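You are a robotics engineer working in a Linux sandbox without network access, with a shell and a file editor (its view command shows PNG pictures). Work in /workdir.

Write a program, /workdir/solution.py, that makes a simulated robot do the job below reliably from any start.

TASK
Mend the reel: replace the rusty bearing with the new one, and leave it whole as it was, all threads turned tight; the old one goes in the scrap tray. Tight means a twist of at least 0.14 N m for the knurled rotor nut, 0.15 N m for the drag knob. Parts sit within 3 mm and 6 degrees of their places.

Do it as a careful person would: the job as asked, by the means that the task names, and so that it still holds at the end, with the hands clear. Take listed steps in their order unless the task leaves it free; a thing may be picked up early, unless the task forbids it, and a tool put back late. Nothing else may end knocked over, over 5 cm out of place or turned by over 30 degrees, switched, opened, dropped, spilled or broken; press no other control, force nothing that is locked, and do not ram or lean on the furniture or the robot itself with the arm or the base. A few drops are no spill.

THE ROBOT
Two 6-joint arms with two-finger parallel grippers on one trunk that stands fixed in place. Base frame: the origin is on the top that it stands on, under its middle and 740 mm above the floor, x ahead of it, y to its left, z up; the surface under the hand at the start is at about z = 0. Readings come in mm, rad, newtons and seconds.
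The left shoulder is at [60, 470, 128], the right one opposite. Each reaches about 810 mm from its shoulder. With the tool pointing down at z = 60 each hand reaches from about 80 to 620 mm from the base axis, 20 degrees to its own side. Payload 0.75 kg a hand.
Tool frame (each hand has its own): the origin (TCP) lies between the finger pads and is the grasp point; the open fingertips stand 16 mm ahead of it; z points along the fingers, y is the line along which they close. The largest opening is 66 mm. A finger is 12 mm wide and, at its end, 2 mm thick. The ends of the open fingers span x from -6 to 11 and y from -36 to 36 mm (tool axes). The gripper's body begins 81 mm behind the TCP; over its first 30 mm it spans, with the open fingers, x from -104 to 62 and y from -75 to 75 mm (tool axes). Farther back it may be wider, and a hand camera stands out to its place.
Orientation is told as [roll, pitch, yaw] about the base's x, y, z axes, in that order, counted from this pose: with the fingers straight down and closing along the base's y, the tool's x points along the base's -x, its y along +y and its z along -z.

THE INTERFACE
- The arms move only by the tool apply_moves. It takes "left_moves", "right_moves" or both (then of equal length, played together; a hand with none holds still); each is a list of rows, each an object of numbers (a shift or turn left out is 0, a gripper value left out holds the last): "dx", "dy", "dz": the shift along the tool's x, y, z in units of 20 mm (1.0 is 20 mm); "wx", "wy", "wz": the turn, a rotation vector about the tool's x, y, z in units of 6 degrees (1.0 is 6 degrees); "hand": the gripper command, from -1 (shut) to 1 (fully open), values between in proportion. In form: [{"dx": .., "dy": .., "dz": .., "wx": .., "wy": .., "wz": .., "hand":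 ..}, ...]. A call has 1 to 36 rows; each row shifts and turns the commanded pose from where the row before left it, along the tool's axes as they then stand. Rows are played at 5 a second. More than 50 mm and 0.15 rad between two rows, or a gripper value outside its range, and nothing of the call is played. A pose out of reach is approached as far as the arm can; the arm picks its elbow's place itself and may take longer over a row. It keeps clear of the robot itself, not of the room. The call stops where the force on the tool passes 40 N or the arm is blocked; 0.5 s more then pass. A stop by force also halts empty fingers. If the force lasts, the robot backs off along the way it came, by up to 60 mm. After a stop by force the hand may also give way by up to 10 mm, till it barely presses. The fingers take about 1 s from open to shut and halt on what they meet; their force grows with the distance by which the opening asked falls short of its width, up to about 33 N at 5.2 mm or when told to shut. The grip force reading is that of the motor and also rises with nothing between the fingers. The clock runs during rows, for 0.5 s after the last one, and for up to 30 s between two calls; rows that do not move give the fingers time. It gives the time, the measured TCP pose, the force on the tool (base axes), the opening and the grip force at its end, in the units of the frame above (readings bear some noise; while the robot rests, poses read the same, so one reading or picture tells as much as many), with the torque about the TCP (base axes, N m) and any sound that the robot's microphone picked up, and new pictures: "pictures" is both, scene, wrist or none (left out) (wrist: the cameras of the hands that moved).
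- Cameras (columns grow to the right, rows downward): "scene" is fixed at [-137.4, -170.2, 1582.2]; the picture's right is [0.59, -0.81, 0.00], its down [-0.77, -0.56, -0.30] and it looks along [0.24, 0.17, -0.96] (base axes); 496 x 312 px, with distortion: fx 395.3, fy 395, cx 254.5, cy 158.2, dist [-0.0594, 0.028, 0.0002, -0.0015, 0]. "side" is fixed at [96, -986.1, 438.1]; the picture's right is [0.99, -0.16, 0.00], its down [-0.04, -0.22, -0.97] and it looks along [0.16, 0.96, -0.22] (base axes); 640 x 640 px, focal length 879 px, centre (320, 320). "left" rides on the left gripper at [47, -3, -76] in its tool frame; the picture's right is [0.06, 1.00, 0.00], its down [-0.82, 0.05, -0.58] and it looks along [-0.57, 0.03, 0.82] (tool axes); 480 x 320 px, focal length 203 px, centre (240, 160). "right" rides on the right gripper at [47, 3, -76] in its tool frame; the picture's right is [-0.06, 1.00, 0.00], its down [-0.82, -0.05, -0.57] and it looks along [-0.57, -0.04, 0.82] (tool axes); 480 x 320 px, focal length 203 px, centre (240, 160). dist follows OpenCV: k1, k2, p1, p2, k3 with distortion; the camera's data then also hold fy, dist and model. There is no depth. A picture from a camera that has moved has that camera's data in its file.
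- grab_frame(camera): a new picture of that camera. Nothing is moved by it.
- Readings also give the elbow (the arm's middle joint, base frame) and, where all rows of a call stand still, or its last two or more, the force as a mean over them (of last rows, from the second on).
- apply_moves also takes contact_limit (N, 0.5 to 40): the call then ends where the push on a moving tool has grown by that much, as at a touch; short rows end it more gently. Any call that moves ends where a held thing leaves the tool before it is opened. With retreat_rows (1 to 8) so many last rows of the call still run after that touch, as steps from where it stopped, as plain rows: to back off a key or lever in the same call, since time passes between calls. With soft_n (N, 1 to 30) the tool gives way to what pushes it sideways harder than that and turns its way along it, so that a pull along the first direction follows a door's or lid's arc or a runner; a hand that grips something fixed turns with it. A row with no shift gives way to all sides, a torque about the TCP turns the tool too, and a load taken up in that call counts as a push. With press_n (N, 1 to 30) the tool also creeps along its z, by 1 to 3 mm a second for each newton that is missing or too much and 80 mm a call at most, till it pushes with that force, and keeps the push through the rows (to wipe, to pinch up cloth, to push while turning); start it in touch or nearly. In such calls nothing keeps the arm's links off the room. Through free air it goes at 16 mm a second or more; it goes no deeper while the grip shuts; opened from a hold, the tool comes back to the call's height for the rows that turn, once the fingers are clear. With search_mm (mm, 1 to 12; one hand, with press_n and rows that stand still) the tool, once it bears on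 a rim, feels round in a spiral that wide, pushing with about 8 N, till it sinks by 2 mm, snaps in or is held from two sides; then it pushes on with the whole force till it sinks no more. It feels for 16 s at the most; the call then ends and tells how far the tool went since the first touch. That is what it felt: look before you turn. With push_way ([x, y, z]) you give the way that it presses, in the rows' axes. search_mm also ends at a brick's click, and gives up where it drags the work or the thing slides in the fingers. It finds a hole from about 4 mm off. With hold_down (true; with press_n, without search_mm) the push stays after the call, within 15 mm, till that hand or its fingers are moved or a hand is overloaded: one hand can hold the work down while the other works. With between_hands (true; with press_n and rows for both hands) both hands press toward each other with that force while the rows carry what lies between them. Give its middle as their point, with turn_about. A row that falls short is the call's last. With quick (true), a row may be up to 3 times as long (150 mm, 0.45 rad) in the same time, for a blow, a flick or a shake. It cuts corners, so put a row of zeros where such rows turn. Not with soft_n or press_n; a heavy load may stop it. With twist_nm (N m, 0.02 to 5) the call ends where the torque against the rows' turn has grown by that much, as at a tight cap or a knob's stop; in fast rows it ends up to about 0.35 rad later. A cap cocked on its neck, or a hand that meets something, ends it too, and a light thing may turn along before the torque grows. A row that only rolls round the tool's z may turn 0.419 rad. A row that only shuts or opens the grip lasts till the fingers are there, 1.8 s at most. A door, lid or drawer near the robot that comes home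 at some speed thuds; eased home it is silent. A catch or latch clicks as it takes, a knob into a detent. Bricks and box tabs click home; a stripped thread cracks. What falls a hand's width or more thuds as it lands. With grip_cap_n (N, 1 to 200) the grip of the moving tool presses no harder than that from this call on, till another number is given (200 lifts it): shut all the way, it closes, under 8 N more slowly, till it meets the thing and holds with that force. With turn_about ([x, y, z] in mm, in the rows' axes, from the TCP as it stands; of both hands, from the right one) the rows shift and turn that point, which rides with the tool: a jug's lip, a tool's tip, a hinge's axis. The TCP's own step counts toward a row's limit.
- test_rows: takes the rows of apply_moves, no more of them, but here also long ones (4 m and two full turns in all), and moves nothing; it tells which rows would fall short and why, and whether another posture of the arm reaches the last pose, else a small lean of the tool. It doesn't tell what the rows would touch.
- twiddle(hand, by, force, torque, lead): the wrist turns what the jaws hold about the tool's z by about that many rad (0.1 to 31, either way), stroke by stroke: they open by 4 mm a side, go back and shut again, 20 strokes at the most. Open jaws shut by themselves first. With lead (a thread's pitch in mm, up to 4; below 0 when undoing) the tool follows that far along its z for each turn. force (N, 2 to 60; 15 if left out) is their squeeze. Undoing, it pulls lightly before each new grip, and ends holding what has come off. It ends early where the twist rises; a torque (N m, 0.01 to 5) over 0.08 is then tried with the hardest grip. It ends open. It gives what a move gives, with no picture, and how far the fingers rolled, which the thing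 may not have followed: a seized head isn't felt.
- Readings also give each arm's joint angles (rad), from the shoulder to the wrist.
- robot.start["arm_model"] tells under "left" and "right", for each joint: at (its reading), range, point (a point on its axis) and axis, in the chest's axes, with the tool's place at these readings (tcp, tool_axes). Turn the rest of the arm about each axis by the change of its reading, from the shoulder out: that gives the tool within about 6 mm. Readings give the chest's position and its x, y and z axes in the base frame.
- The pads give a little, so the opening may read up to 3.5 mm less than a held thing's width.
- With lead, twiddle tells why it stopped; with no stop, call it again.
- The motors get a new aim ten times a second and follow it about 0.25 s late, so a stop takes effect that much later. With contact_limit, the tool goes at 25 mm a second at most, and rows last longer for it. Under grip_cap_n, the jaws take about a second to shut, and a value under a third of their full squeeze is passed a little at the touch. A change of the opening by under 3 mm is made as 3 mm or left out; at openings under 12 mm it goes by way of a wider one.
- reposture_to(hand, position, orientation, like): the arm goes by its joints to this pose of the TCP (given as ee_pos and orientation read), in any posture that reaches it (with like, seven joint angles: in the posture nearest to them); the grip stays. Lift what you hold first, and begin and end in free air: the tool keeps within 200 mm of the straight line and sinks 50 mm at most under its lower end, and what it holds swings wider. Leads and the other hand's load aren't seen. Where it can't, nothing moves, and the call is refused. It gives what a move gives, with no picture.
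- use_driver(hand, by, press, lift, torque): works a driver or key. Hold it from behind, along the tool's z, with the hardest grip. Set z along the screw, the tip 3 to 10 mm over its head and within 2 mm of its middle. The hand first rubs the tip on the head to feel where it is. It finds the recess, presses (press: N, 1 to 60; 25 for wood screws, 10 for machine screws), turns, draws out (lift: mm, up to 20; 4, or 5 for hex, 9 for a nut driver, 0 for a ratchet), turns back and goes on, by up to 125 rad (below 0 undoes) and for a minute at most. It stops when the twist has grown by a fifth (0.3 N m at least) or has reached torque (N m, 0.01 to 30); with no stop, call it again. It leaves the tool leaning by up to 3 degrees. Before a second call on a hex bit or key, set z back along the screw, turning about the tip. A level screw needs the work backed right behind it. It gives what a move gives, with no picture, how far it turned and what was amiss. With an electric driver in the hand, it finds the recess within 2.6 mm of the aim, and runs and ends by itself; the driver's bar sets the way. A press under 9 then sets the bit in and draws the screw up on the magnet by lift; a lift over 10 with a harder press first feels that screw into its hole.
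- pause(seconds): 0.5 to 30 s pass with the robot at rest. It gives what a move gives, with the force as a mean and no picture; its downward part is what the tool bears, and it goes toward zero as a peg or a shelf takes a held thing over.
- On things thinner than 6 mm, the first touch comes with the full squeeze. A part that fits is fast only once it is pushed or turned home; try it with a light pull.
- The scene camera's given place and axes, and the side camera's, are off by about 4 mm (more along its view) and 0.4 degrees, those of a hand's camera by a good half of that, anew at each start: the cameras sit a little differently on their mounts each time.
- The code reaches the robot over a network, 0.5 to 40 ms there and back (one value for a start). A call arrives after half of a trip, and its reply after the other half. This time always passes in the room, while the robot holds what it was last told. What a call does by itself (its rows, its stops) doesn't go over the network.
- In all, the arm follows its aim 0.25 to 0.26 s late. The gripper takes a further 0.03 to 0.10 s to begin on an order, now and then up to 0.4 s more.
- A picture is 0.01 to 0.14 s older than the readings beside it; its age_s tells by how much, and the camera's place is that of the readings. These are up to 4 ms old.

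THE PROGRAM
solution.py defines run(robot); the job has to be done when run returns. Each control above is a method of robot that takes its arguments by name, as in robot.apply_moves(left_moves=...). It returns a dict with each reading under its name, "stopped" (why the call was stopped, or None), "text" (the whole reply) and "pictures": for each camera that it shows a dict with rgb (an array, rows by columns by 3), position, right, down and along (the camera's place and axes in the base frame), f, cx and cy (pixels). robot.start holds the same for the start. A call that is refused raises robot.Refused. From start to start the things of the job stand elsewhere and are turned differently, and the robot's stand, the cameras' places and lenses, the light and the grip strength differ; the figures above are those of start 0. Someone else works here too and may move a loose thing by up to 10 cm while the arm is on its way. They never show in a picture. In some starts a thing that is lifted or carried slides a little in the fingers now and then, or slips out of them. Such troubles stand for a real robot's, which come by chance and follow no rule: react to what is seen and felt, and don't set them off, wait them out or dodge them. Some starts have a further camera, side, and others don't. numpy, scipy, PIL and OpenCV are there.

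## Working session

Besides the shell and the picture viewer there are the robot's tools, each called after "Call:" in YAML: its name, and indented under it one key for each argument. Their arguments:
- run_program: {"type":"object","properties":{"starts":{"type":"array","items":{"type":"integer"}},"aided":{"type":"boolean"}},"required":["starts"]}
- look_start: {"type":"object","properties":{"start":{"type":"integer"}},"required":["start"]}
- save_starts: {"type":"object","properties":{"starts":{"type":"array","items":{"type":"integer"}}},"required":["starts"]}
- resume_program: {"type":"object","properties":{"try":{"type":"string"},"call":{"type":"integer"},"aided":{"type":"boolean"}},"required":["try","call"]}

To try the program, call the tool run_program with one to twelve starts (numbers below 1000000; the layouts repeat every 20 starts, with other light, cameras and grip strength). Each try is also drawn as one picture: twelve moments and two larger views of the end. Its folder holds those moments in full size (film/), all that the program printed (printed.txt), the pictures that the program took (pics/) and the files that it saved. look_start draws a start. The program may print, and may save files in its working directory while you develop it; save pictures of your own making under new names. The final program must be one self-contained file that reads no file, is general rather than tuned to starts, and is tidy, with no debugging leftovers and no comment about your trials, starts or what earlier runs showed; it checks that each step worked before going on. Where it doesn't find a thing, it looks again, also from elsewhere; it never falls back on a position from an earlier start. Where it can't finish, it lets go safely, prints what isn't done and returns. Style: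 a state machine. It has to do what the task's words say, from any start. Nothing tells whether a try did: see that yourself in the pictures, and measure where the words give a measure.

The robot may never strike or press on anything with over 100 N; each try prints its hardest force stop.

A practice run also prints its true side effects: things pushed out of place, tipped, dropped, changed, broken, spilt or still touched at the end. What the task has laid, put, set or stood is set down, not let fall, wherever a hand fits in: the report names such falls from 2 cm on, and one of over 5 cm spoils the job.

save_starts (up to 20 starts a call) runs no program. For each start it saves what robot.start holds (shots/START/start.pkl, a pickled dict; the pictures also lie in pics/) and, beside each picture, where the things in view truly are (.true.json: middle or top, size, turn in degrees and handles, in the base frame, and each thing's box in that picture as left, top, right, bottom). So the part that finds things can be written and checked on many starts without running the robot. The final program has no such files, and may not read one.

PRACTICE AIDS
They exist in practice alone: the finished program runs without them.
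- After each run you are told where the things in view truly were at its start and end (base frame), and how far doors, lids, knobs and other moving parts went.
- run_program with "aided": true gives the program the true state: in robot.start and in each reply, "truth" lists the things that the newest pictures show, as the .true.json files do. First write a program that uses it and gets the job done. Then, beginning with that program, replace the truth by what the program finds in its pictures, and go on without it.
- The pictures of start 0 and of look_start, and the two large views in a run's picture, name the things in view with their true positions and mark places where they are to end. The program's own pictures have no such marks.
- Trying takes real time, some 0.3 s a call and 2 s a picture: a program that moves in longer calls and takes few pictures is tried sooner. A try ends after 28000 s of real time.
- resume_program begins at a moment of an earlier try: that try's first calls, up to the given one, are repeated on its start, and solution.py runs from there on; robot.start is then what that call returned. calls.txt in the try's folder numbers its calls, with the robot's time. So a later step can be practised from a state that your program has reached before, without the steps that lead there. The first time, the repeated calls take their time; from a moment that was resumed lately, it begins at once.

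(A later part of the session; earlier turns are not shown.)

```bash
cd /workdir; grep -h 'PROBE\|unscrew' runs/017_start*/detail.txt | cut -c1-250
```

```text
#31 t=62 unscrew drag knob
PROBE out f 33.1 Tz [-16, -24, -20, -20, -22, -18, -21, -17, -16, -15, -14, -13, -11, -9] lag [-10, -18, -14, -12, -16, -7, -8, -11, -11, -10, -10, -9, -8, -4] yaw -46.8 [  0.5  -0.1 201.9]
PROBE in8 f 9.0 Tz [7, 5, -2, 4, -1, 8, 10, 8, 15, 16, 19, 27, 19, 16] lag [9, 8, 9, 7, 5, 4, 8, 17, 17, 16, 23, 23, 20, 22] yaw -115.1 [  0.1  -0.2 201.6]
PROBE in8 f 7.0 Tz [15, 12, 15, 9, 14, 13, 14, 17, 17, 16, 15, 22] lag [22, 19, 14, 15, 13, 17, 21, 15, 18, 16, 21, 20] yaw -133.4 [ -1.1  -1.2 201.8]
PROBE in15 f 13.8 Tz [19, 16, 17, 12, 12, 6, 12, 21, 21, 25, 28, 28] lag [15, 19, 14, 20, 18, 14, 14, 23, 26, 24, 26, 32] yaw -76.0 [  0.5  -1.1 204.4]
PROBE in22 f 18.8 Tz [27, 25, 29, 26, 28, 22, 16, 13, 16, 32, 35, 25] lag [21, 23, 22, 21, 18, 15, 16, 15, 15, 24, 27, 22] yaw -77.1 [ -0.2   1.  202. ]
PROBE out f 32.3 Tz [-25, -34, -33, -28, -24, -24, -21, -22, -18, -15, -17, -15, -19, -15] lag [-17, -20, -21, -17, -18, -19, -20, -20, -18, -17, -16, -13, -17, -11] yaw -46.5 [  0.5  -0.  201.7]
PROBE in full f 32.9 Tz [15, 17, 21, 24, 23, 29, 30, 34, 44, 46, 49, 52, 52, 49] lag [22, 16, 23, 23, 25, 25, 29, 27, 36, 36, 35, 44, 41, 44] yaw -71.2 [  0.6  -0.9 201.6]
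#33 t=62 unscrew drag knob
PROBE out f 32.8 Tz [-14, -28, -23, -25, -23, -22, -22, -24, -21, -15, -17, -18, -15, -17] lag [-4, -20, -10, -13, -14, -9, -8, -2, -12, -4, -5, -11, -5, -8] yaw -47.0 [ -0.1   0.4 201.9]
PROBE in8 f 8.8 Tz [5, 6, 7, 8, 12, 13, 8, 18, 14, 19, 15, 19, 19, 18] lag [15, 12, 16, 12, 14, 22, 17, 22, 22, 24, 25, 26, 26, 22] yaw -115.2 [  0.   -0.1 203.1]
PROBE in8 f 6.6 Tz [14, 13, 12, 15, 13, 14, 12, 16, 14, 9, 13, 15] lag [22, 22, 25, 22, 21, 21, 21, 22, 25, 21, 21, 21] yaw -133.5 [ -0.9  -0.9 203. ]
PROBE in15 f 14.3 Tz [21, 20, 24, 22, 12, 16, 16, 13, 14, 26, 29, 26] lag [30, 30, 26, 24, 19, 26, 20, 25, 23, 29, 31, 37] yaw -76.6 [ -0.2   0.9 201.5]
PROBE in22 f 17.5 Tz [29, 32, 36, 30, 30, 23, 30, 21, 21, 17, 19, 19] lag [27, 32, 28, 32, 28, 31, 27, 25, 21, 25, 21, 26] yaw -76.5 [  0.6  -2.  202. ]
PROBE out f 32.7 Tz [-22, -29, -24, -27, -18, -23, -19, -18, -17, -17, -14, -16, -12, -14] lag [-13, -18, -14, -17, -6, -10, -8, -4, -8, -9, -2, -6, -7, -5] yaw -46.4 [  0.1   0.2 201.5]
PROBE in full f 33.5 Tz [11, 15, 17, 17, 20, 26, 29, 34, 36, 42, 47, 49, 60, 51] lag [29, 26, 29, 21, 27, 29, 32, 37, 36, 39, 45, 50, 48, 54] yaw -71.0 [ -0.1   0.7 201.6]
#323 t=378 unscrew rotor nut
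PROBE out f 33.0 Tz [-20, -26, -27, -12, -20, -18, -23, -23, -24, -27, -24, -28, -24, -25] lag [-2, -8, -14, -4, -6, -12, -7, -6, -10, -11, -7, -13, -8, -11] yaw -47.5 [ -2.2   2.5 155.4]
PROBE in8 f 5.7 Tz [11, 11, 19, 19, 23, 4, 7, 10, 12, 18, 17, 13, 12, -1] lag [26, 26, 27, 31, 28, 20, 27, 22, 27, 30, 33, 22, 22, 16] yaw -115.8 [  2.    1.8 157.7]
PROBE in8 f 8.0 Tz [7, 4, 2, 5, 12, 9, 12, 9, 9, 12, 13, 17] lag [23, 19, 14, 23, 25, 21, 22, 24, 25, 20, 24, 22] yaw -133.4 [  1.6   0.4 157.2]
PROBE in15 f 15.9 Tz [10, 19, 18, 20, 22, 21, 23, 26, 27, 25, 28, 25] lag [12, 24, 24, 28, 28, 32, 33, 30, 33, 31, 24, 29] yaw -76.6 [  0.6  -0.6 158.2]
PROBE in22 f 19.2 Tz [18, 13, 12, 14, 1, 2, 11, 14, 15, 19, 22, 24] lag [25, 26, 21, 25, 12, 16, 22, 25, 29, 27, 24, 25] yaw -76.9 [  0.6  -0.  158.4]
PROBE out f 33.0 Tz [-24, -26, -27, -27, -26, -21, -18, -22, -16, -10, -14, -6, -7, -13] lag [-7, -11, -11, -12, -15, -14, -8, -10, -8, -6, -7, 0, -8, -11] yaw -46.9 [  1.1  -1.1 159.7]
PROBE in full f 33.0 Tz [20, 44, 51, 44, 36, 32, 31, 31, 21, 20, 19, 10, 7, 4] lag [22, 40, 45, 40, 46, 35, 37, 35, 20, 31, 28, 25, 21, 19] yaw -73.2 [  0.8  -0.7 160.6]
```

```bash
cd /workdir; ls; wc -l src/*; cat build.py harness.py
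```

```text
a1.py
a2.py
a3.py
a4.py
a5.py
a6.py
build.py
c1.py
c2.py
c3.py
c4.py
c5.py
c6.py
c7.py
d1.py
d2.py
d3.py
d4.py
dev.py
dump.py
exp
harness.py
kin.py
lg.py
mont.py
pics
runs
sheet.py
shots
solution.py
src
start0
t0.py
tr.py
v
vis.py
   82 src/00_head.py
  214 src/10_view.py
   21 src/20_hand.py
   53 src/30_kin.py
   65 src/35_cal.py
  197 src/40_arm.py
  134 src/50_things.py
   97 src/55_spot.py
  143 src/60_bench.py
  425 src/70_job.py
 1431 total
import glob,sys
s=''.join(open(f).read() for f in sorted(glob.glob('/workdir/src/*.py')))
for a in sys.argv[1:]: s+=open(a).read() if a.endswith('.py') else '\n'+a+'\n'
open('/workdir/solution.py','w').write(s); compile(s,'solution.py','exec'); print(len(s.split('\n')),'lines')


# ================================================================ development harness
import pickle as _pk, sys as _sys, types as _types, os as _os, time as _time, glob as _glob, traceback as _tb
np.set_printoptions(precision=1, suppress=True, linewidth=200)
_RESUME = None; _UNTIL = None; _HOOK = None
_mod = _types.ModuleType('sol'); _sys.modules['sol'] = _mod
for _n, _c in list(globals().items()):
    if isinstance(_c, type) and _c.__module__ == Pose.__module__ and _c is not Pose: _c.__module__ = 'sol'; setattr(_mod, _n, _c)
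Pose.__module__ = 'sol'; _mod.Pose = Pose
class _Log:
    def __init__(s, r, n=0):
        s.r = r; s.start = r.start; s.Refused = r.Refused; s.n = n; s.f = open('log.pk', 'wb'); s.truth = {}; s.put('start', {}, r.start)
    def __reduce__(s): return (int, ())
    def put(s, name, k, r):
        if r.get('pictures'):
            for t in r.get('truth', []): s.truth[t['name']] = dict(t, n=s.n)
        if 'left_ee_pos' in r: s.last = r
        r = dict(r); r['pictures'] = {c: dict(p, rgb=cv2.imencode('.png', p['rgb'])[1]) for c, p in r.get('pictures', {}).items()}
        _pk.dump((s.n, name, k, r), s.f); s.f.flush()
    def __getattr__(s, name):
        def f(**k):
            r = getattr(s.r, name)(**k); s.n += 1; s.put(name, k, r)
            extra = [l for l in r['text'].split('\n') if not l.startswith(('left', 'right', 'chest', 't:', 'taken', 'truth'))]
            if r.get('stopped') or extra: print('  #%d STOP' % s.n, r.get('stopped'), str(extra)[:300])
            return r
        return f
_det = open('detail.txt', 'w')
def _say(*a): print(*a, file=_det); _det.flush()
def _note(self, *w):
    L = self.robot; a = self.arm
    if len(w) > 1 and isinstance(w[1], Fit):
        name, f, v, shape, d = w
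        _say('  #%d %s sup %.2f n %d' % (L.n, name, f.support, f.count), d[:3], d[3:] / DEG, ('held', (a.tool.inverse() @ f.pose).p, round(station_of(f.pose.inverse() @ a.tool, 0)[4] / DEG, 1)) if name.startswith('held') else '')
        if not hasattr(v, 'im'): v.im = cv2.resize(np.uint8(v.rgb[..., ::-1]), None, fx=2, fy=2, interpolation=cv2.INTER_CUBIC); v.k = 0
        u = v.project(f.pose.apply(shape(f.pose.local(v.pose.p)).points))
        for p in u[v.sees(u)]: cv2.circle(v.im, tuple(int(x) for x in np.round(((p + .5) * 2 - .5) * 16)), 16, (0, 255, 255) if name == 'reel' else (255, 0, 255), -1, cv2.LINE_AA, 4)
        v.k += 1; cv2.putText(v.im, '%d %s %.2f' % (L.n, name, f.support), (6, 26 * v.k), 0, .8, (0, 255, 255), 2); _os.makedirs('o', exist_ok=True); cv2.imwrite('o/%04d.jpg' % L.n, v.im)
    else:
        s = a.station if a else np.zeros(5)
        _say('  #%d' % L.n, *w, '| st', s[:3] - [*self.bench.reel.p[:2], 0] if a else '', s[3:] / DEG, *(('F', np.array(a.value('ft_force')), 'Tz', a.value('ft_torque')[2], 'w', a.width, a.value('finger_force')) if a else ()))
Job.note = _note
_step = Job.step
def _stepped(self, state):
    L = self.robot; _os.makedirs('ck', exist_ok=True)
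    for a in self.arms: a.readings = {k: v for k, v in a.readings.items() if k != 'pictures'}
    name = state.__name__; part = self.part.name if self.part else ''
    _pk.dump((name, self), open('ck/%d_%s.pk' % (L.n, name), 'wb'))
    _say('#%d t=%.0f %s %s' % (L.n, L.last['t'], name, part))
    if _UNTIL and _UNTIL(self, name): return None
    return _step(self, state)
Job.step = _stepped
_fr = open('fr.pk', 'wb'); _glide = Arm.glide
def _gl(a, *t, **k):
    pl = a.play.learn; W = [None]; s0 = a.station
    def ln(w, *r): W[0] = w; pl(w, *r)
    a.play.learn = ln
    try: _glide(a, *t, **k)
    finally: del a.play.learn
    q = a.linkage.joints(a.read)
    _pk.dump(dict(n=a.robot.n, side=a.side, t=t[-1], s0=s0, s=a.station, q=q, w=W[0], lag=a.linkage.joints(a.aim) - q, k=k, F=a.value('ft_force')), _fr); _fr.flush()
Arm.glide = _gl
def run(robot):
    try:
        if _RESUME:
            folder, n, *which = _RESUME; L = _Log(robot, n)
            name, job = _pk.load(open(sorted(_glob.glob('/workdir/runs/%s/ck/%d_%s.pk' % (folder, n, which[0] if which else '*')), key=_os.path.getmtime)[0], 'rb'))
            job.robot = L
            for a in job.arms: a.robot = L
            if _HOOK: return _HOOK(job)
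            state = getattr(job, name)
            while state: state = job.step(state)
        else:
            L = _Log(robot); job = Job(L); job.run()
    except Exception:
        _say(_tb.format_exc()); print(_tb.format_exc()[-700:])
    print('calls', L.n, 't', L.last['t'])
```

```bash
cd /workdir; cat src/00_head.py src/10_view.py src/20_hand.py src/30_kin.py
```

```text
"""Replaces the rusty bearing of a spinning reel and puts the reel together again.

Lengths are in mm, angles in rad, forces in N. Poses are in the base frame.
"""
import itertools
from dataclasses import dataclass, field

import cv2
import numpy as np
from scipy.spatial.transform import Rotation

DEG = np.pi / 180
UP = np.array([0.0, 0.0, 1.0])
TOOL_DOWN = np.diag([-1.0, 1.0, -1.0])


class Trouble(Exception):
    """A step did not work."""


# ---------------------------------------------------------------- geometry

def vec(*values):
    return np.array(values, float)


def norm(v):
    return np.linalg.norm(v, axis=-1)


def rot(v):
    return cv2.Rodrigues(np.asarray(v, float))[0]


def rotvec(matrix):
    return Rotation.from_matrix(matrix).as_rotvec()


def skew(v):
    return np.cross(np.eye(3), v)


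def wrap(angle):
    return (angle + np.pi) % (2 * np.pi) - np.pi


def spread(*sigmas):
    return np.diag(np.square(sigmas))


@dataclass
class Pose:
    p: np.ndarray
    R: np.ndarray = field(default_factory=lambda: np.eye(3))

    def __matmul__(self, other):
        return Pose(self.p + self.R @ other.p, self.R @ other.R)

    def inverse(self):
        return Pose(-self.p @ self.R, self.R.T)

    def apply(self, points):
        return points @ self.R.T + self.p

    def local(self, points):
        return (points - self.p) @ self.R

    def moved(self, twist):
        """Shifted by twist[:3] and turned about its own origin by twist[3:], in outer axes."""
        return Pose(self.p + twist[:3], rot(twist[3:]) @ self.R)

    def minus(self, other):
        return np.r_[self.p - other.p, rotvec(self.R @ other.R.T)]


def upright(x, y, z=0.0, yaw=0.0):
    return Pose(vec(x, y, z), rot(UP * yaw))


def tool_pose(position, yaw, lean=0.0):
    """Fingers down; a lean above 0 tips the hand's body away from where its camera looks."""
    return Pose(np.array(position, float), rot(UP * yaw) @ rot([0, -lean, 0]) @ TOOL_DOWN)


# ---------------------------------------------------------------- pictures and outline fitting

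class View:
    """A picture with the pose and the lens of its camera."""

    DIRECTIONS = 8

    def __init__(self, picture):
        self.rgb = np.asarray(picture["rgb"], np.float32)
        axes = np.array([picture["right"], picture["down"], picture["along"]], float).T
        self.pose = Pose(np.array(picture["position"], float), Rotation.from_matrix(axes).as_matrix())
        self.focal = vec(picture["f"], picture.get("fy", picture["f"]))
        self.centre = vec(picture["cx"], picture["cy"]) - 0.5
        self.dist = picture.get("dist")
        self.size = vec(*self.rgb.shape[1::-1])
        self.blind = np.zeros(self.rgb.shape[:2], np.uint8)
        self.channels, self.gaps = {}, {}

    def project(self, points):
        q = self.pose.local(points)
        xy = q[..., :2] / np.maximum(q[..., 2:], 1.0)
        if self.dist is not None:
            k1, k2, p1, p2, k3 = self.dist
            x, y = np.moveaxis(np.clip(xy, -1.5, 1.5), -1, 0)
            r = x * x + y * y
            gain = 1 + r * (k1 + r * (k2 + r * k3))
            xy = np.stack([x * gain + 2 * p1 * x * y + p2 * (r + 2 * x * x),
                           y * gain + 2 * p2 * x * y + p1 * (r + 2 * y * y)], -1)
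        return xy * self.focal + self.centre

    def on_level(self, pixels, z):
        """Where the rays through these pixels meet the level plane at height z."""
        xy = (np.reshape(pixels, (-1, 2)) - self.centre) / self.focal
        if self.dist is not None:
            xy = cv2.undistortPoints(xy[:, None], np.eye(3), np.array(self.dist, float))[:, 0]
        rays = np.c_[xy, np.ones(len(xy))] @ self.pose.R.T
        return self.pose.p + rays * (z - self.pose.p[2]) / np.minimum(rays[:, 2:], -1e-3)

    def read(self, image, pixels, outside=0):
        u = np.rint(np.clip(pixels, -1, 1e4)).astype(int)
        inside = ((u >= 0) & (u < self.size)).all(-1)
        u = u * inside[..., None]
        return np.where(inside, image[u[..., 1], u[..., 0]], outside)

    def sees(self, pixels):
        return ((pixels > 2) & (pixels < self.size - 3)).all(-1) & (self.read(self.blind, pixels) == 0)

    def cover(self, points):
        """Marks as blind what a convex thing with these corners hides."""
        points = points[self.pose.local(points)[:, 2] > 5]
        if len(points):
            pixels = np.int32(np.rint(np.clip(self.project(points), -3000, 3000)))
            cv2.fillConvexPoly(self.blind, cv2.convexHull(pixels), 1)

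    def channel(self, name):
        """The colour picture, or a map that is high on things of one hue."""
        if name not in self.channels:
            red, green, blue = np.moveaxis(self.rgb, -1, 0)
            level = cv2.GaussianBlur(self.rgb.mean(2), (0, 0), 4) + 20
            hues = {"green": green - red, "red": red - 1.8 * green, "blue": blue - red}
            image = self.rgb if name == "any" else hues[name][..., None]
            self.channels[name] = image * (100 / level)[..., None]
        return self.channels[name]

    def gap_maps(self, name):
        """For each edge direction, the distance to the nearest such edge."""
        if name not in self.gaps:
            image = cv2.GaussianBlur(self.channel(name), (0, 0), 0.8)
            image = image.reshape(*self.blind.shape, -1)
            dx, dy = (cv2.Sobel(image, cv2.CV_32F, *d).reshape(image.shape) for d in ((1, 0), (0, 1)))
            best = np.argmax(dx * dx + dy * dy, 2)[..., None]
            dx, dy = (np.take_along_axis(d, best, 2)[..., 0] for d in (dx, dy))
            edges = cv2.Canny(dx.astype(np.int16), dy.astype(np.int16), 25, 50, L2gradient=True) > 0
            angle = np.arctan2(dy, dx)
            maps = []
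            for k in range(self.DIRECTIONS):
                near = abs(wrap(2 * angle - k * 2 * np.pi / self.DIRECTIONS)) < 40 * DEG
                maps.append(cv2.distanceTransform(np.uint8(~(edges & near)), cv2.DIST_L2, 3))
            self.gaps[name] = np.minimum(maps, 20)
        return self.gaps[name]

    def edge_offsets(self, name, pixels, normals, reach):
        """How far along each normal the likeliest edge lies; nan where there is none."""
        steps = np.arange(-reach - 1, reach + 1.01, 0.5)
        line = pixels[:, None] + normals[:, None] * steps[:, None]
        across = (normals[:, ::-1] * [1, -1])[:, None]
        profile = sum(cv2.remap(self.channel(name), np.float32(line + k * across), None, cv2.INTER_CUBIC,
                                borderMode=cv2.BORDER_REPLICATE) for k in (-1, 0, 1)) / 3
        slope = profile[:, 2:] - profile[:, :-2]
        slope = norm(slope) if name == "any" else -slope
        before, peak, after = slope[:, :-2], slope[:, 1:-1], slope[:, 2:]
        steps = steps[2:-2]
        merit = np.where((peak >= before) & (peak >= after) & (peak > 6),
                         np.sqrt(abs(peak)) * np.exp(-(steps / reach) ** 2), 0)
        at = np.arange(len(pixels)), merit.argmax(1)
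        bend = np.minimum(before[at] - 2 * peak[at] + after[at], -1e-6)
        return np.where(merit[at] > 0, steps[at[1]] + 0.25 * (before[at] - after[at]) / bend, np.nan)


@dataclass
class Outline:
    """Points on a thing's edges, each with the edge's way (anticlockwise from above) and its channel."""
    points: np.ndarray
    ways: np.ndarray
    kinds: np.ndarray

    def __add__(self, other):
        return Outline(np.r_[self.points, other.points], np.r_[self.ways, other.ways],
                       np.r_[self.kinds, other.kinds])

    def __getitem__(self, which):
        return Outline(self.points[which], self.ways[which], self.kinds[which])


def ring(radius, z, count=48, centre=(0, 0), kind="any"):
    angle = np.arange(count) * 2 * np.pi / count
    out = np.c_[np.cos(angle), np.sin(angle), 0 * angle]
    return Outline(vec(*centre, z) + radius * out, np.cross(UP, out), np.full(count, kind))


def edge(a, b, count, kind="any"):
    a, b = np.array(a, float), np.array(b, float)
    share = (np.arange(count)[:, None] + 0.5) / count
    return Outline(a + share * (b - a), np.tile((b - a) / norm(b - a), (count, 1)), np.full(count, kind))


def hidden(eye, points, cylinders):
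    """Which points lie behind upright cylinders (x, y, radius, bottom, top), seen from eye."""
    ray = eye - points
    flat = np.square(ray[:, :2]).sum(1) + 1e-9
    result = np.zeros(len(points), bool)
    for x, y, radius, bottom, top in cylinders:
        start = points[:, :2] - (x, y)
        half = (start * ray[:, :2]).sum(1)
        root = np.sqrt(np.maximum(half ** 2 - flat * (np.square(start).sum(1) - radius ** 2), 0))
        low, high = np.sort((vec(bottom, top)[:, None] - points[:, 2]) / (ray[:, 2] + 1e-9), 0)
        inside = np.minimum((root - half) / flat, high) - np.maximum(np.maximum((-root - half) / flat, low), 0)
        result |= inside * norm(ray) > 2.5
    return result


@dataclass
class Fit:
    pose: Pose
    support: float      # share of the outline in view that lies on edges
    count: int          # points that lie on edges
    weight: np.ndarray  # what the picture alone tells about the pose: information matrix ...
    pull: np.ndarray    # ... and information vector, about pose
    merit: float


def outline_in_view(view, outline, pose):
    points = pose.apply(outline.points)
    pixels = view.project(points)
    ways = view.project(points + 0.1 * outline.ways @ pose.R.T) - pixels
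    return points, pixels, ways[:, ::-1] * [-1, 1] / (norm(ways)[:, None] + 1e-12)


def refine(view, shape, guess, cov, pose, reaches=(4, 3, 2, 2)):
    """Pulls the outline shape(eye) onto the picture's edges, held by the guess and its covariance."""
    prior = np.linalg.inv(cov)
    outline = shape(pose.local(view.pose.p))
    for reach in reaches:
        points, pixels, normals = outline_in_view(view, outline, pose)
        seen = view.sees(pixels)
        offsets = np.full(len(pixels), np.nan)
        for kind in set(outline.kinds[seen]):
            which = seen & (outline.kinds == kind)
            offsets[which] = view.edge_offsets(kind, pixels[which], normals[which], reach)
        found = ~np.isnan(offsets)
        slope = np.stack([((view.project(points + 0.1 * axis) - pixels) * normals).sum(1) / 0.1
                          for axis in np.eye(3)], 1)
        jacobian = np.c_[slope, np.cross(points - pose.p, slope)][found]
        offsets, step = offsets[found], np.zeros(6)
        for width in (reach, reach / 2, reach / 4, reach / 4):
            trust = 1 / (1 + ((offsets - jacobian @ step) / width) ** 2) ** 2 / EDGE_NOISE ** 2
            weight = jacobian.T * trust @ jacobian
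            step = np.linalg.solve(weight + prior, jacobian.T @ (trust * offsets) + prior @ guess.minus(pose))
        pose = pose.moved(step)
        offsets = offsets - jacobian @ step
    count = int((abs(offsets) < 0.7).sum())
    away = pose.minus(guess)
    merit = np.exp(-(offsets / 0.7) ** 2).sum() - 0.3 * seen.sum() - 0.5 * away @ prior @ away
    return Fit(pose, count / max(seen.sum(), 1), count, weight, jacobian.T @ (trust * offsets), merit)


def fit(view, shape, guess, cov, samples=1500, rivals=6):
    """The pose near the guess at which the outline matches the picture best."""
    outline = shape(guess.local(view.pose.p))
    draws = np.random.default_rng(0).standard_normal((samples, 6)) * 1.3
    draws[0] = 0
    twists = draws @ np.linalg.cholesky(cov).T
    points, _, normals = outline_in_view(view, outline, guess)
    turns = Rotation.from_rotvec(twists[:, 3:]).as_matrix()
    pixels = view.project((points - guess.p) @ turns.transpose(0, 2, 1) + (guess.p + twists[:, :3])[:, None])
    bins = np.rint(np.arctan2(normals[:, 1], normals[:, 0]) / np.pi * View.DIRECTIONS).astype(int) % View.DIRECTIONS
    gaps = np.zeros(pixels.shape[:2])
    for kind, k in set(zip(outline.kinds, bins)):
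        which = (outline.kinds == kind) & (bins == k)
        gaps[:, which] = view.read(view.gap_maps(kind)[k], pixels[:, which])
    score = np.where(view.sees(pixels), 1 / (1 + (gaps / 2.5) ** 2), 0.3).sum(1) - 0.2 * np.square(draws).sum(1)
    fits = []
    for _ in range(rivals):
        best = score.argmax()
        if score[best] == -np.inf:
            break
        fits.append(refine(view, shape, guess, cov, guess.moved(twists[best])))
        score[norm(pixels - pixels[best]).mean(1) < 2] = -np.inf
    return max(fits, key=lambda f: f.merit)


EDGE_NOISE = 0.7


# ---------------------------------------------------------------- the hand in its own picture

def finger_outline(width):
    """The edges that a hand's camera sees of its two fingers, in the tool frame."""
    def finger(side):
        y = side * (width / 2 - 0.1)
        return (edge((-2.2, y + side * 0.2, 14), (-17.9, y + side * 4.6, -29), 16)
                + edge((0, y, 16), (6.7, y, 16), 10)
                + edge((8.4, y + side * 2.55, 15), (12.6, y + side * 11.85, -6), 16))
    return finger(-1) + finger(1)


def blind_fingers(view, tool, width):
    """Marks the part of the picture that the fingers cover."""
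    for side in (-1, 1):
        corners = vec((8.7, -0.5, 16.5), (-2, -0.5, 16.5), (-36, 8.5, -72), (-20, 90, -60), (22, 90, -40), (22, 30, -40))
        corners[:, 1] = side * (corners[:, 1] + width / 2)
        cv2.fillPoly(view.blind, [np.int32(np.rint(view.project(tool.apply(corners))))], 1)
    view.blind = cv2.dilate(view.blind, np.ones((3, 3), np.uint8))


# ---------------------------------------------------------------- kinematics

class Linkage:
    """An arm's six joints: waist, shoulder, elbow, forearm roll, wrist pitch and wrist roll."""

    AXES = np.eye(3)[[2, 1, 1, 2, 1, 2]]

    def __init__(self, model, chest):
        used = [i for i, (low, high) in enumerate(model["range"]) if high > low]
        axes, points, angles = (np.array(model[key], float)[used] for key in ("axis", "point", "at"))
        straight, places = Pose(np.array(chest, float)), []
        for axis, point, angle in zip(axes, points, angles):
            places.append(straight.apply(point))
            back = rot(-angle * axis / norm(axis))
            straight = straight @ Pose(point - back @ point, back)
        self.shoulder = places[1]
        self.upper = (places[2] - places[1]) * [1, 0, 1]
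        self.fore = norm(places[4] - places[2])
        self.hand = norm(straight.apply(np.array(model["tcp"], float)) - places[4])
        self.span = norm(self.upper) + self.fore - 14
        self.low, self.high = np.array(model["range"], float)[used].T

    def forward(self, joints):
        """The tool's pose, and its twist for a turn of each joint."""
        pose, axes, points = Pose(self.shoulder), [], []
        links = (0 * UP, self.upper, 0 * UP, self.fore * UP, 0 * UP, self.hand * UP)
        for axis, angle, link in zip(self.AXES, joints, links):
            axes.append(pose.R @ axis)
            points.append(pose.p)
            turn = rot(axis * angle)
            pose = pose @ Pose(turn @ link, turn)
        return pose, np.c_[np.cross(axes, pose.p - points), axes].T

    def inverse(self, position, axes):
        """Joint angles (elbow up), elbow and wrist for tool poses; out of reach the arm is stretched."""
        wrist = position - self.hand * axes[..., 2]
        x, y, z = np.moveaxis(wrist - self.shoulder, -1, 0)
        out, upper = np.hypot(x, y), norm(self.upper)
        far = np.clip(np.hypot(out, z), 10, upper + self.fore - 1e-6)
        waist = np.arctan2(y, x)
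        rise = np.arctan2(out, z) - np.arccos((upper ** 2 + far ** 2 - self.fore ** 2) / (2 * upper * far))
        slope = rise + np.pi - np.arccos((upper ** 2 + self.fore ** 2 - far ** 2) / (2 * upper * self.fore))
        shoulder = rise - np.arctan2(self.upper[0], self.upper[2])
        forearm = Rotation.from_euler("ZY", np.stack([waist, slope], -1)).as_matrix()
        m = np.swapaxes(forearm, -1, -2) @ axes
        joints = np.stack([waist, shoulder, slope - shoulder, np.arctan2(m[..., 1, 2], m[..., 0, 2]),
                           np.arccos(np.clip(m[..., 2, 2], -1, 1)), np.arctan2(m[..., 2, 1], -m[..., 2, 0])], -1)
        return joints, wrist - self.fore * forearm[..., 2], wrist

    def joints(self, pose):
        return self.inverse(pose.p, pose.R)[0]
```

```bash
cd /workdir; cat src/35_cal.py src/40_arm.py
```

```text
class Calibration:
    """A Kalman filter for what the readings do not tell: the true poses of a tool and of its camera.

    The state holds the camera's seat (6), the joints' offsets (6), the sag of shoulder and elbow (2),
    a shift of the whole arm (3) and a slow drift of that shift over the table (9).
    """

    STRAY = spread(0.3, 0.3, 0.3, 0.1 * DEG, 0.1 * DEG, 0.1 * DEG)

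    def __init__(self, linkage, mount):
        self.linkage, self.mount = linkage, mount
        self.middle = vec(250, 0.25 * linkage.shoulder[1], 200)
        self.cov = spread(2, 2, 3, *[0.25 * DEG] * 3, *vec(1.2, 0.8, 0.8, 2.5, 1.5, 3, 0.5, 0.5) * DEG,
                          10, 10, 10, *[0.7] * 9)
        self.state = np.zeros(len(self.cov))
        shift = self.effect(tool_pose(self.middle, 0))[:3]
        self.cov = np.linalg.inv(np.linalg.inv(self.cov) + shift.T @ np.linalg.inv(spread(7, 7, 4)) @ shift)

    def effect(self, read):
        """The tool's twist for a change of each state."""
        jacobian = self.linkage.forward(self.linkage.joints(read))[1]
        shift = np.eye(6, 3)
        return np.hstack([np.zeros((6, 6)), jacobian, jacobian[:, 1:3] * jacobian[2, 1:3] / 400, shift,
                          np.kron((read.p - self.middle) / 200, shift)])

    def tool(self, read):
        return read.moved(self.effect(read) @ self.state)

    def reading(self, tool):
        """The pose that is read when the tool truly stands at this one."""
        read = tool
        for _ in range(3):
            read = tool.moved(-self.effect(read) @ self.state)
        return read

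    def camera(self, read):
        return self.tool(read) @ Pose(np.zeros(3)).moved(self.state[:6]) @ self.mount

    def sway(self, read, thing, held):
        """How a thing seems to move in the picture for a change of each state, and the scatter of that."""
        tool = self.tool(read)
        lever = np.eye(6)
        lever[:3, 3:] = -skew(thing.p - tool.p)
        effect = self.effect(read) * (not held)
        effect[:, :6] = np.kron(np.eye(2), tool.R)
        return -lever @ effect, lever @ self.STRAY @ lever.T

    def doubt(self, read, thing, held=False):
        """The covariance of where a thing at a known pose seems to be."""
        sway, stray = self.sway(read, thing, held)
        return sway @ self.cov @ sway.T + 4 * stray

    def learn(self, read, view, found, thing=None):
        """Takes in a fit of a fixed thing whose pose is known, or else of the fingers."""
        relative = view.pose.inverse() @ found.pose
        before, prior = self.state, np.linalg.inv(self.cov)
        for _ in range(3):
            known = thing or self.tool(read)
            sway, stray = self.sway(read, known, thing is None)
            damping = np.linalg.inv(np.eye(6) + found.weight @ stray)
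            pull = damping @ (found.weight @ (self.camera(read) @ relative).minus(known) + found.pull)
            self.cov = np.linalg.inv(prior + sway.T @ damping @ found.weight @ sway)
            self.state = self.state + self.cov @ (sway.T @ pull + prior @ (before - self.state))


# ---------------------------------------------------------------- moving an arm

def station_poses(stations):
    """Tool positions and axes for stations: rows of x, y, z, yaw and lean."""
    stations = np.asarray(stations, float)
    axes = Rotation.from_euler("ZY", stations[..., 3:] * [1, -1]).as_matrix() @ TOOL_DOWN
    return stations[..., :3], axes


def station_of(tool, near):
    """The station of a tool pose, with the yaw that lies nearest to near."""
    yaw = near + wrap(np.arctan2(-tool.R[0, 1], tool.R[1, 1]) - near)
    return np.r_[tool.p, yaw, np.arctan2(-tool.R[2, 0], -tool.R[2, 2])]


def raised(station, by):
    return station + vec(0, 0, by, 0, 0)


def at_height(station, z):
    return raised(station, z - station[2])


class Play:
    """How far each joint's aim must lead it before it moves: sag plus or minus friction, learnt on the go."""

    def __init__(self):
        self.values = vec((0, 2.5), (-9, 16), (-1, 9), (0, 2), (1, 5), (0, 4)) / 1000
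        self.drift = np.square(vec(0.5, 4, 2.5, 0.5, 1, 1) / 1000)[:, None, None] * np.diag([1, 0.4])
        self.noise = np.square(vec(0.7, 1.5, 1.5, 1.5, 3, 2) / 1000)
        self.cov = 2 * self.drift

    def lead(self, ways):
        return self.values[:, 0] + ways * self.values[:, 1]

    def forget(self, share):
        self.cov = self.cov + share * self.drift

    def learn(self, ways, leads):
        for j in np.flatnonzero(ways):
            row = vec(1, ways[j])
            gain = self.cov[j] @ row / (row @ self.cov[j] @ row + self.noise[j])
            self.values[j] += gain * np.clip(leads[j] - row @ self.values[j], -0.015, 0.015)
            self.cov[j] -= np.outer(gain, row @ self.cov[j])


class Arm:
    """Moves one hand between stations, in true coordinates, making up for the joints' friction."""

    STILL = vec(0.7, 1.5, 1.5, 3, 3, 5) / 1000

    def __init__(self, robot, side, readings):
        self.robot, self.side, self.readings = robot, side, readings
        self.linkage = Linkage(readings["arm_model"][side], readings["chest position"])
        self.calibration = Calibration(self.linkage, self.read.inverse() @ View(readings["pictures"][side]).pose)
        self.play = Play()
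        self.aim = self.read
        self.calibrated = False

    def value(self, name):
        return self.readings[f"{self.side}_{name}"]

    @property
    def read(self):
        turn = Rotation.from_euler("xyz", self.value("orientation")).as_matrix()
        return Pose(vec(*self.value("ee_pos")), turn @ TOOL_DOWN)

    @property
    def tool(self):
        return self.calibration.tool(self.read)

    @property
    def width(self):
        return self.value("width")

    @property
    def station(self):
        joints = self.linkage.joints(self.read)
        return station_of(self.tool, joints[0] - joints[5])

    def readings_at(self, stations):
        """Nearly the positions and axes that are read at these stations."""
        position, axes = station_poses(stations)
        last = Pose(position[-1], axes[-1])
        read = self.calibration.reading(last)
        return position + read.p - last.p, read.R @ last.R.T @ axes

    def limbs(self, stations):
        """Points along the arm's links at each station, and whether the arm reaches it with ease."""
        linkage, (position, axes) = self.linkage, self.readings_at(stations)
        joints, elbow, wrist = linkage.inverse(position, axes)
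        out = wrist - linkage.shoulder
        reached = ((norm(out) < linkage.span) & (norm(out[:, :2]) > 160) & (abs(joints[:, 0] - stations[:, 3]) < 2.9)
                   & ((joints > linkage.low + 0.02) & (joints < linkage.high - 0.02)).all(1))
        chain = [wrist + 70 * axes[..., 2], wrist, elbow, linkage.shoulder + 0 * elbow]
        points = [a + share * (b - a) for a, b in zip(chain, chain[1:]) for share in np.arange(0, 1, 0.125)]
        return np.stack(points, 1) + (stations[:, :3] - position)[:, None], reached

    def within_reach(self, stations):
        """The station or stations, drawn in toward the shoulder as far as is needed."""
        position, axes = self.readings_at(np.atleast_2d(stations))
        out = position - self.linkage.hand * axes[..., 2] - self.linkage.shoulder
        room = np.sqrt(np.maximum((self.linkage.span - 1) ** 2 - out[:, 2:] ** 2, 0))
        shift = out[:, :2] * np.maximum(1 - room / norm(out[:, :2])[:, None], 0)
        return stations - np.pad(shift, ((0, 0), (0, 3))).reshape(np.shape(stations))

    def bearing(self, point):
        """The way from the shoulder to a point, seen from above."""
        return np.arctan2(*(point[:2] - self.linkage.shoulder[:2])[::-1])

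    def send(self, rows, **options):
        """Plays rows; tells whether they were ended by a limit given in the options."""
        for first in range(0, len(rows), 36):
            self.readings = self.robot.apply_moves(**{f"{self.side}_moves": rows[first:first + 36]}, **options)
            if self.readings["stopped"]:
                self.aim = self.read
                self.play.forget(3)
                if "twist_nm" in options:
                    return True
                raise Trouble(f"the {self.side} arm was stopped: {self.readings['stopped']}")
        return False

    def rows_to(self, aim):
        twist = (self.aim.inverse() @ aim).minus(Pose(np.zeros(3)))
        count = int(max(norm(twist[:3]) / 48, norm(twist[3:]) / 0.145)) + 1
        self.aim = aim
        turn = twist[3:] / count
        return [dict(zip(("dx", "dy", "dz", "wx", "wy", "wz"),
                         np.r_[twist[:3] @ rot(turn * i) / count / 20, turn / (6 * DEG)].tolist()))
                for i in range(count)]

    def glide(self, *targets, step=30.0, trust=8.0):
        """Goes straight from station to station, easing in at the last.

        A miss of less than trust is put down to friction and learnt from; a larger one to a touch.
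        """
        here, path = self.station, []
        start = here
        for target in targets:
            count = int(max(norm(target[:3] - here[:3]) / step, abs(target[3:] - here[3:]).max() / 0.11) - 0.05) + 1
            path += list(np.linspace(here, target, count + 1)[1:])
            here = target
        if len(path) > 1:
            path[-1:] = [here + (path[-2] - here) * share for share in (0.5, 0.2, 0)]
        passed = self.linkage.joints(self.read)
        aim, ways, rows = self.linkage.joints(self.aim), np.zeros(6), []
        for station in path:
            joints = self.linkage.joints(self.calibration.reading(Pose(*station_poses(station))))
            moves = abs(joints - passed) > self.STILL
            ways = np.where(moves, np.sign(joints - passed), ways)
            passed = np.where(moves, joints, passed)
            aim = np.where(ways != 0, joints + self.play.lead(ways), aim)
            rows += self.rows_to(self.linkage.forward(aim)[0])
        self.send(rows)
        self.play.forget(norm(here[:3] - start[:3]) / 100)
        if norm(self.station[:3] - here[:3]) < trust:
            self.play.learn(ways, aim - self.linkage.joints(self.read))

    def settle(self, target, within=0.6, step=30.0):
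        """Goes to a station and corrects till the hand stands there."""
        for _ in range(5):
            self.glide(target, step=step)
            miss = self.station - target
            if norm(miss[:2]) < within and abs(miss[2]) < 2 * within:
                break

    def creep(self, target, step=3.0, lag=4.0):
        """Sinks or rises to a station in short steps; tells whether something held it back."""
        z = self.station[2]
        way = np.sign(target[2] - z)
        for z in np.linspace(z, target[2], int(abs(target[2] - z) / step) + 2)[1:]:
            self.glide(at_height(target, z), trust=2.5)
            if way * (z - self.station[2]) > lag:
                return True
        return False

    def relax(self):
        """Stops pressing on what is touched."""
        self.send(self.rows_to(self.linkage.forward(self.linkage.joints(self.read) + self.play.lead(0))[0]))

    def roll(self, angle, step=0.4, **options):
        """Turns the hand about its own axis, anticlockwise from above."""
        count = int(abs(angle) / step) + 1
        self.aim = self.aim @ Pose(np.zeros(3), rot(-angle * UP))
        return self.send([{"wz": -angle / count / (6 * DEG)}] * count, **options)

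    def grip(self, width, force=200):
        self.send([{"hand": float(np.clip(width / 33 - 1, -1, 1))}], grip_cap_n=force)

    def look(self):
        """A picture from the hand's camera, with its true pose."""
        self.send([{"dz": 0.0}], pictures="wrist")
        view = View(self.readings["pictures"][self.side])
        view.pose = self.calibration.camera(self.read)
        return view
```

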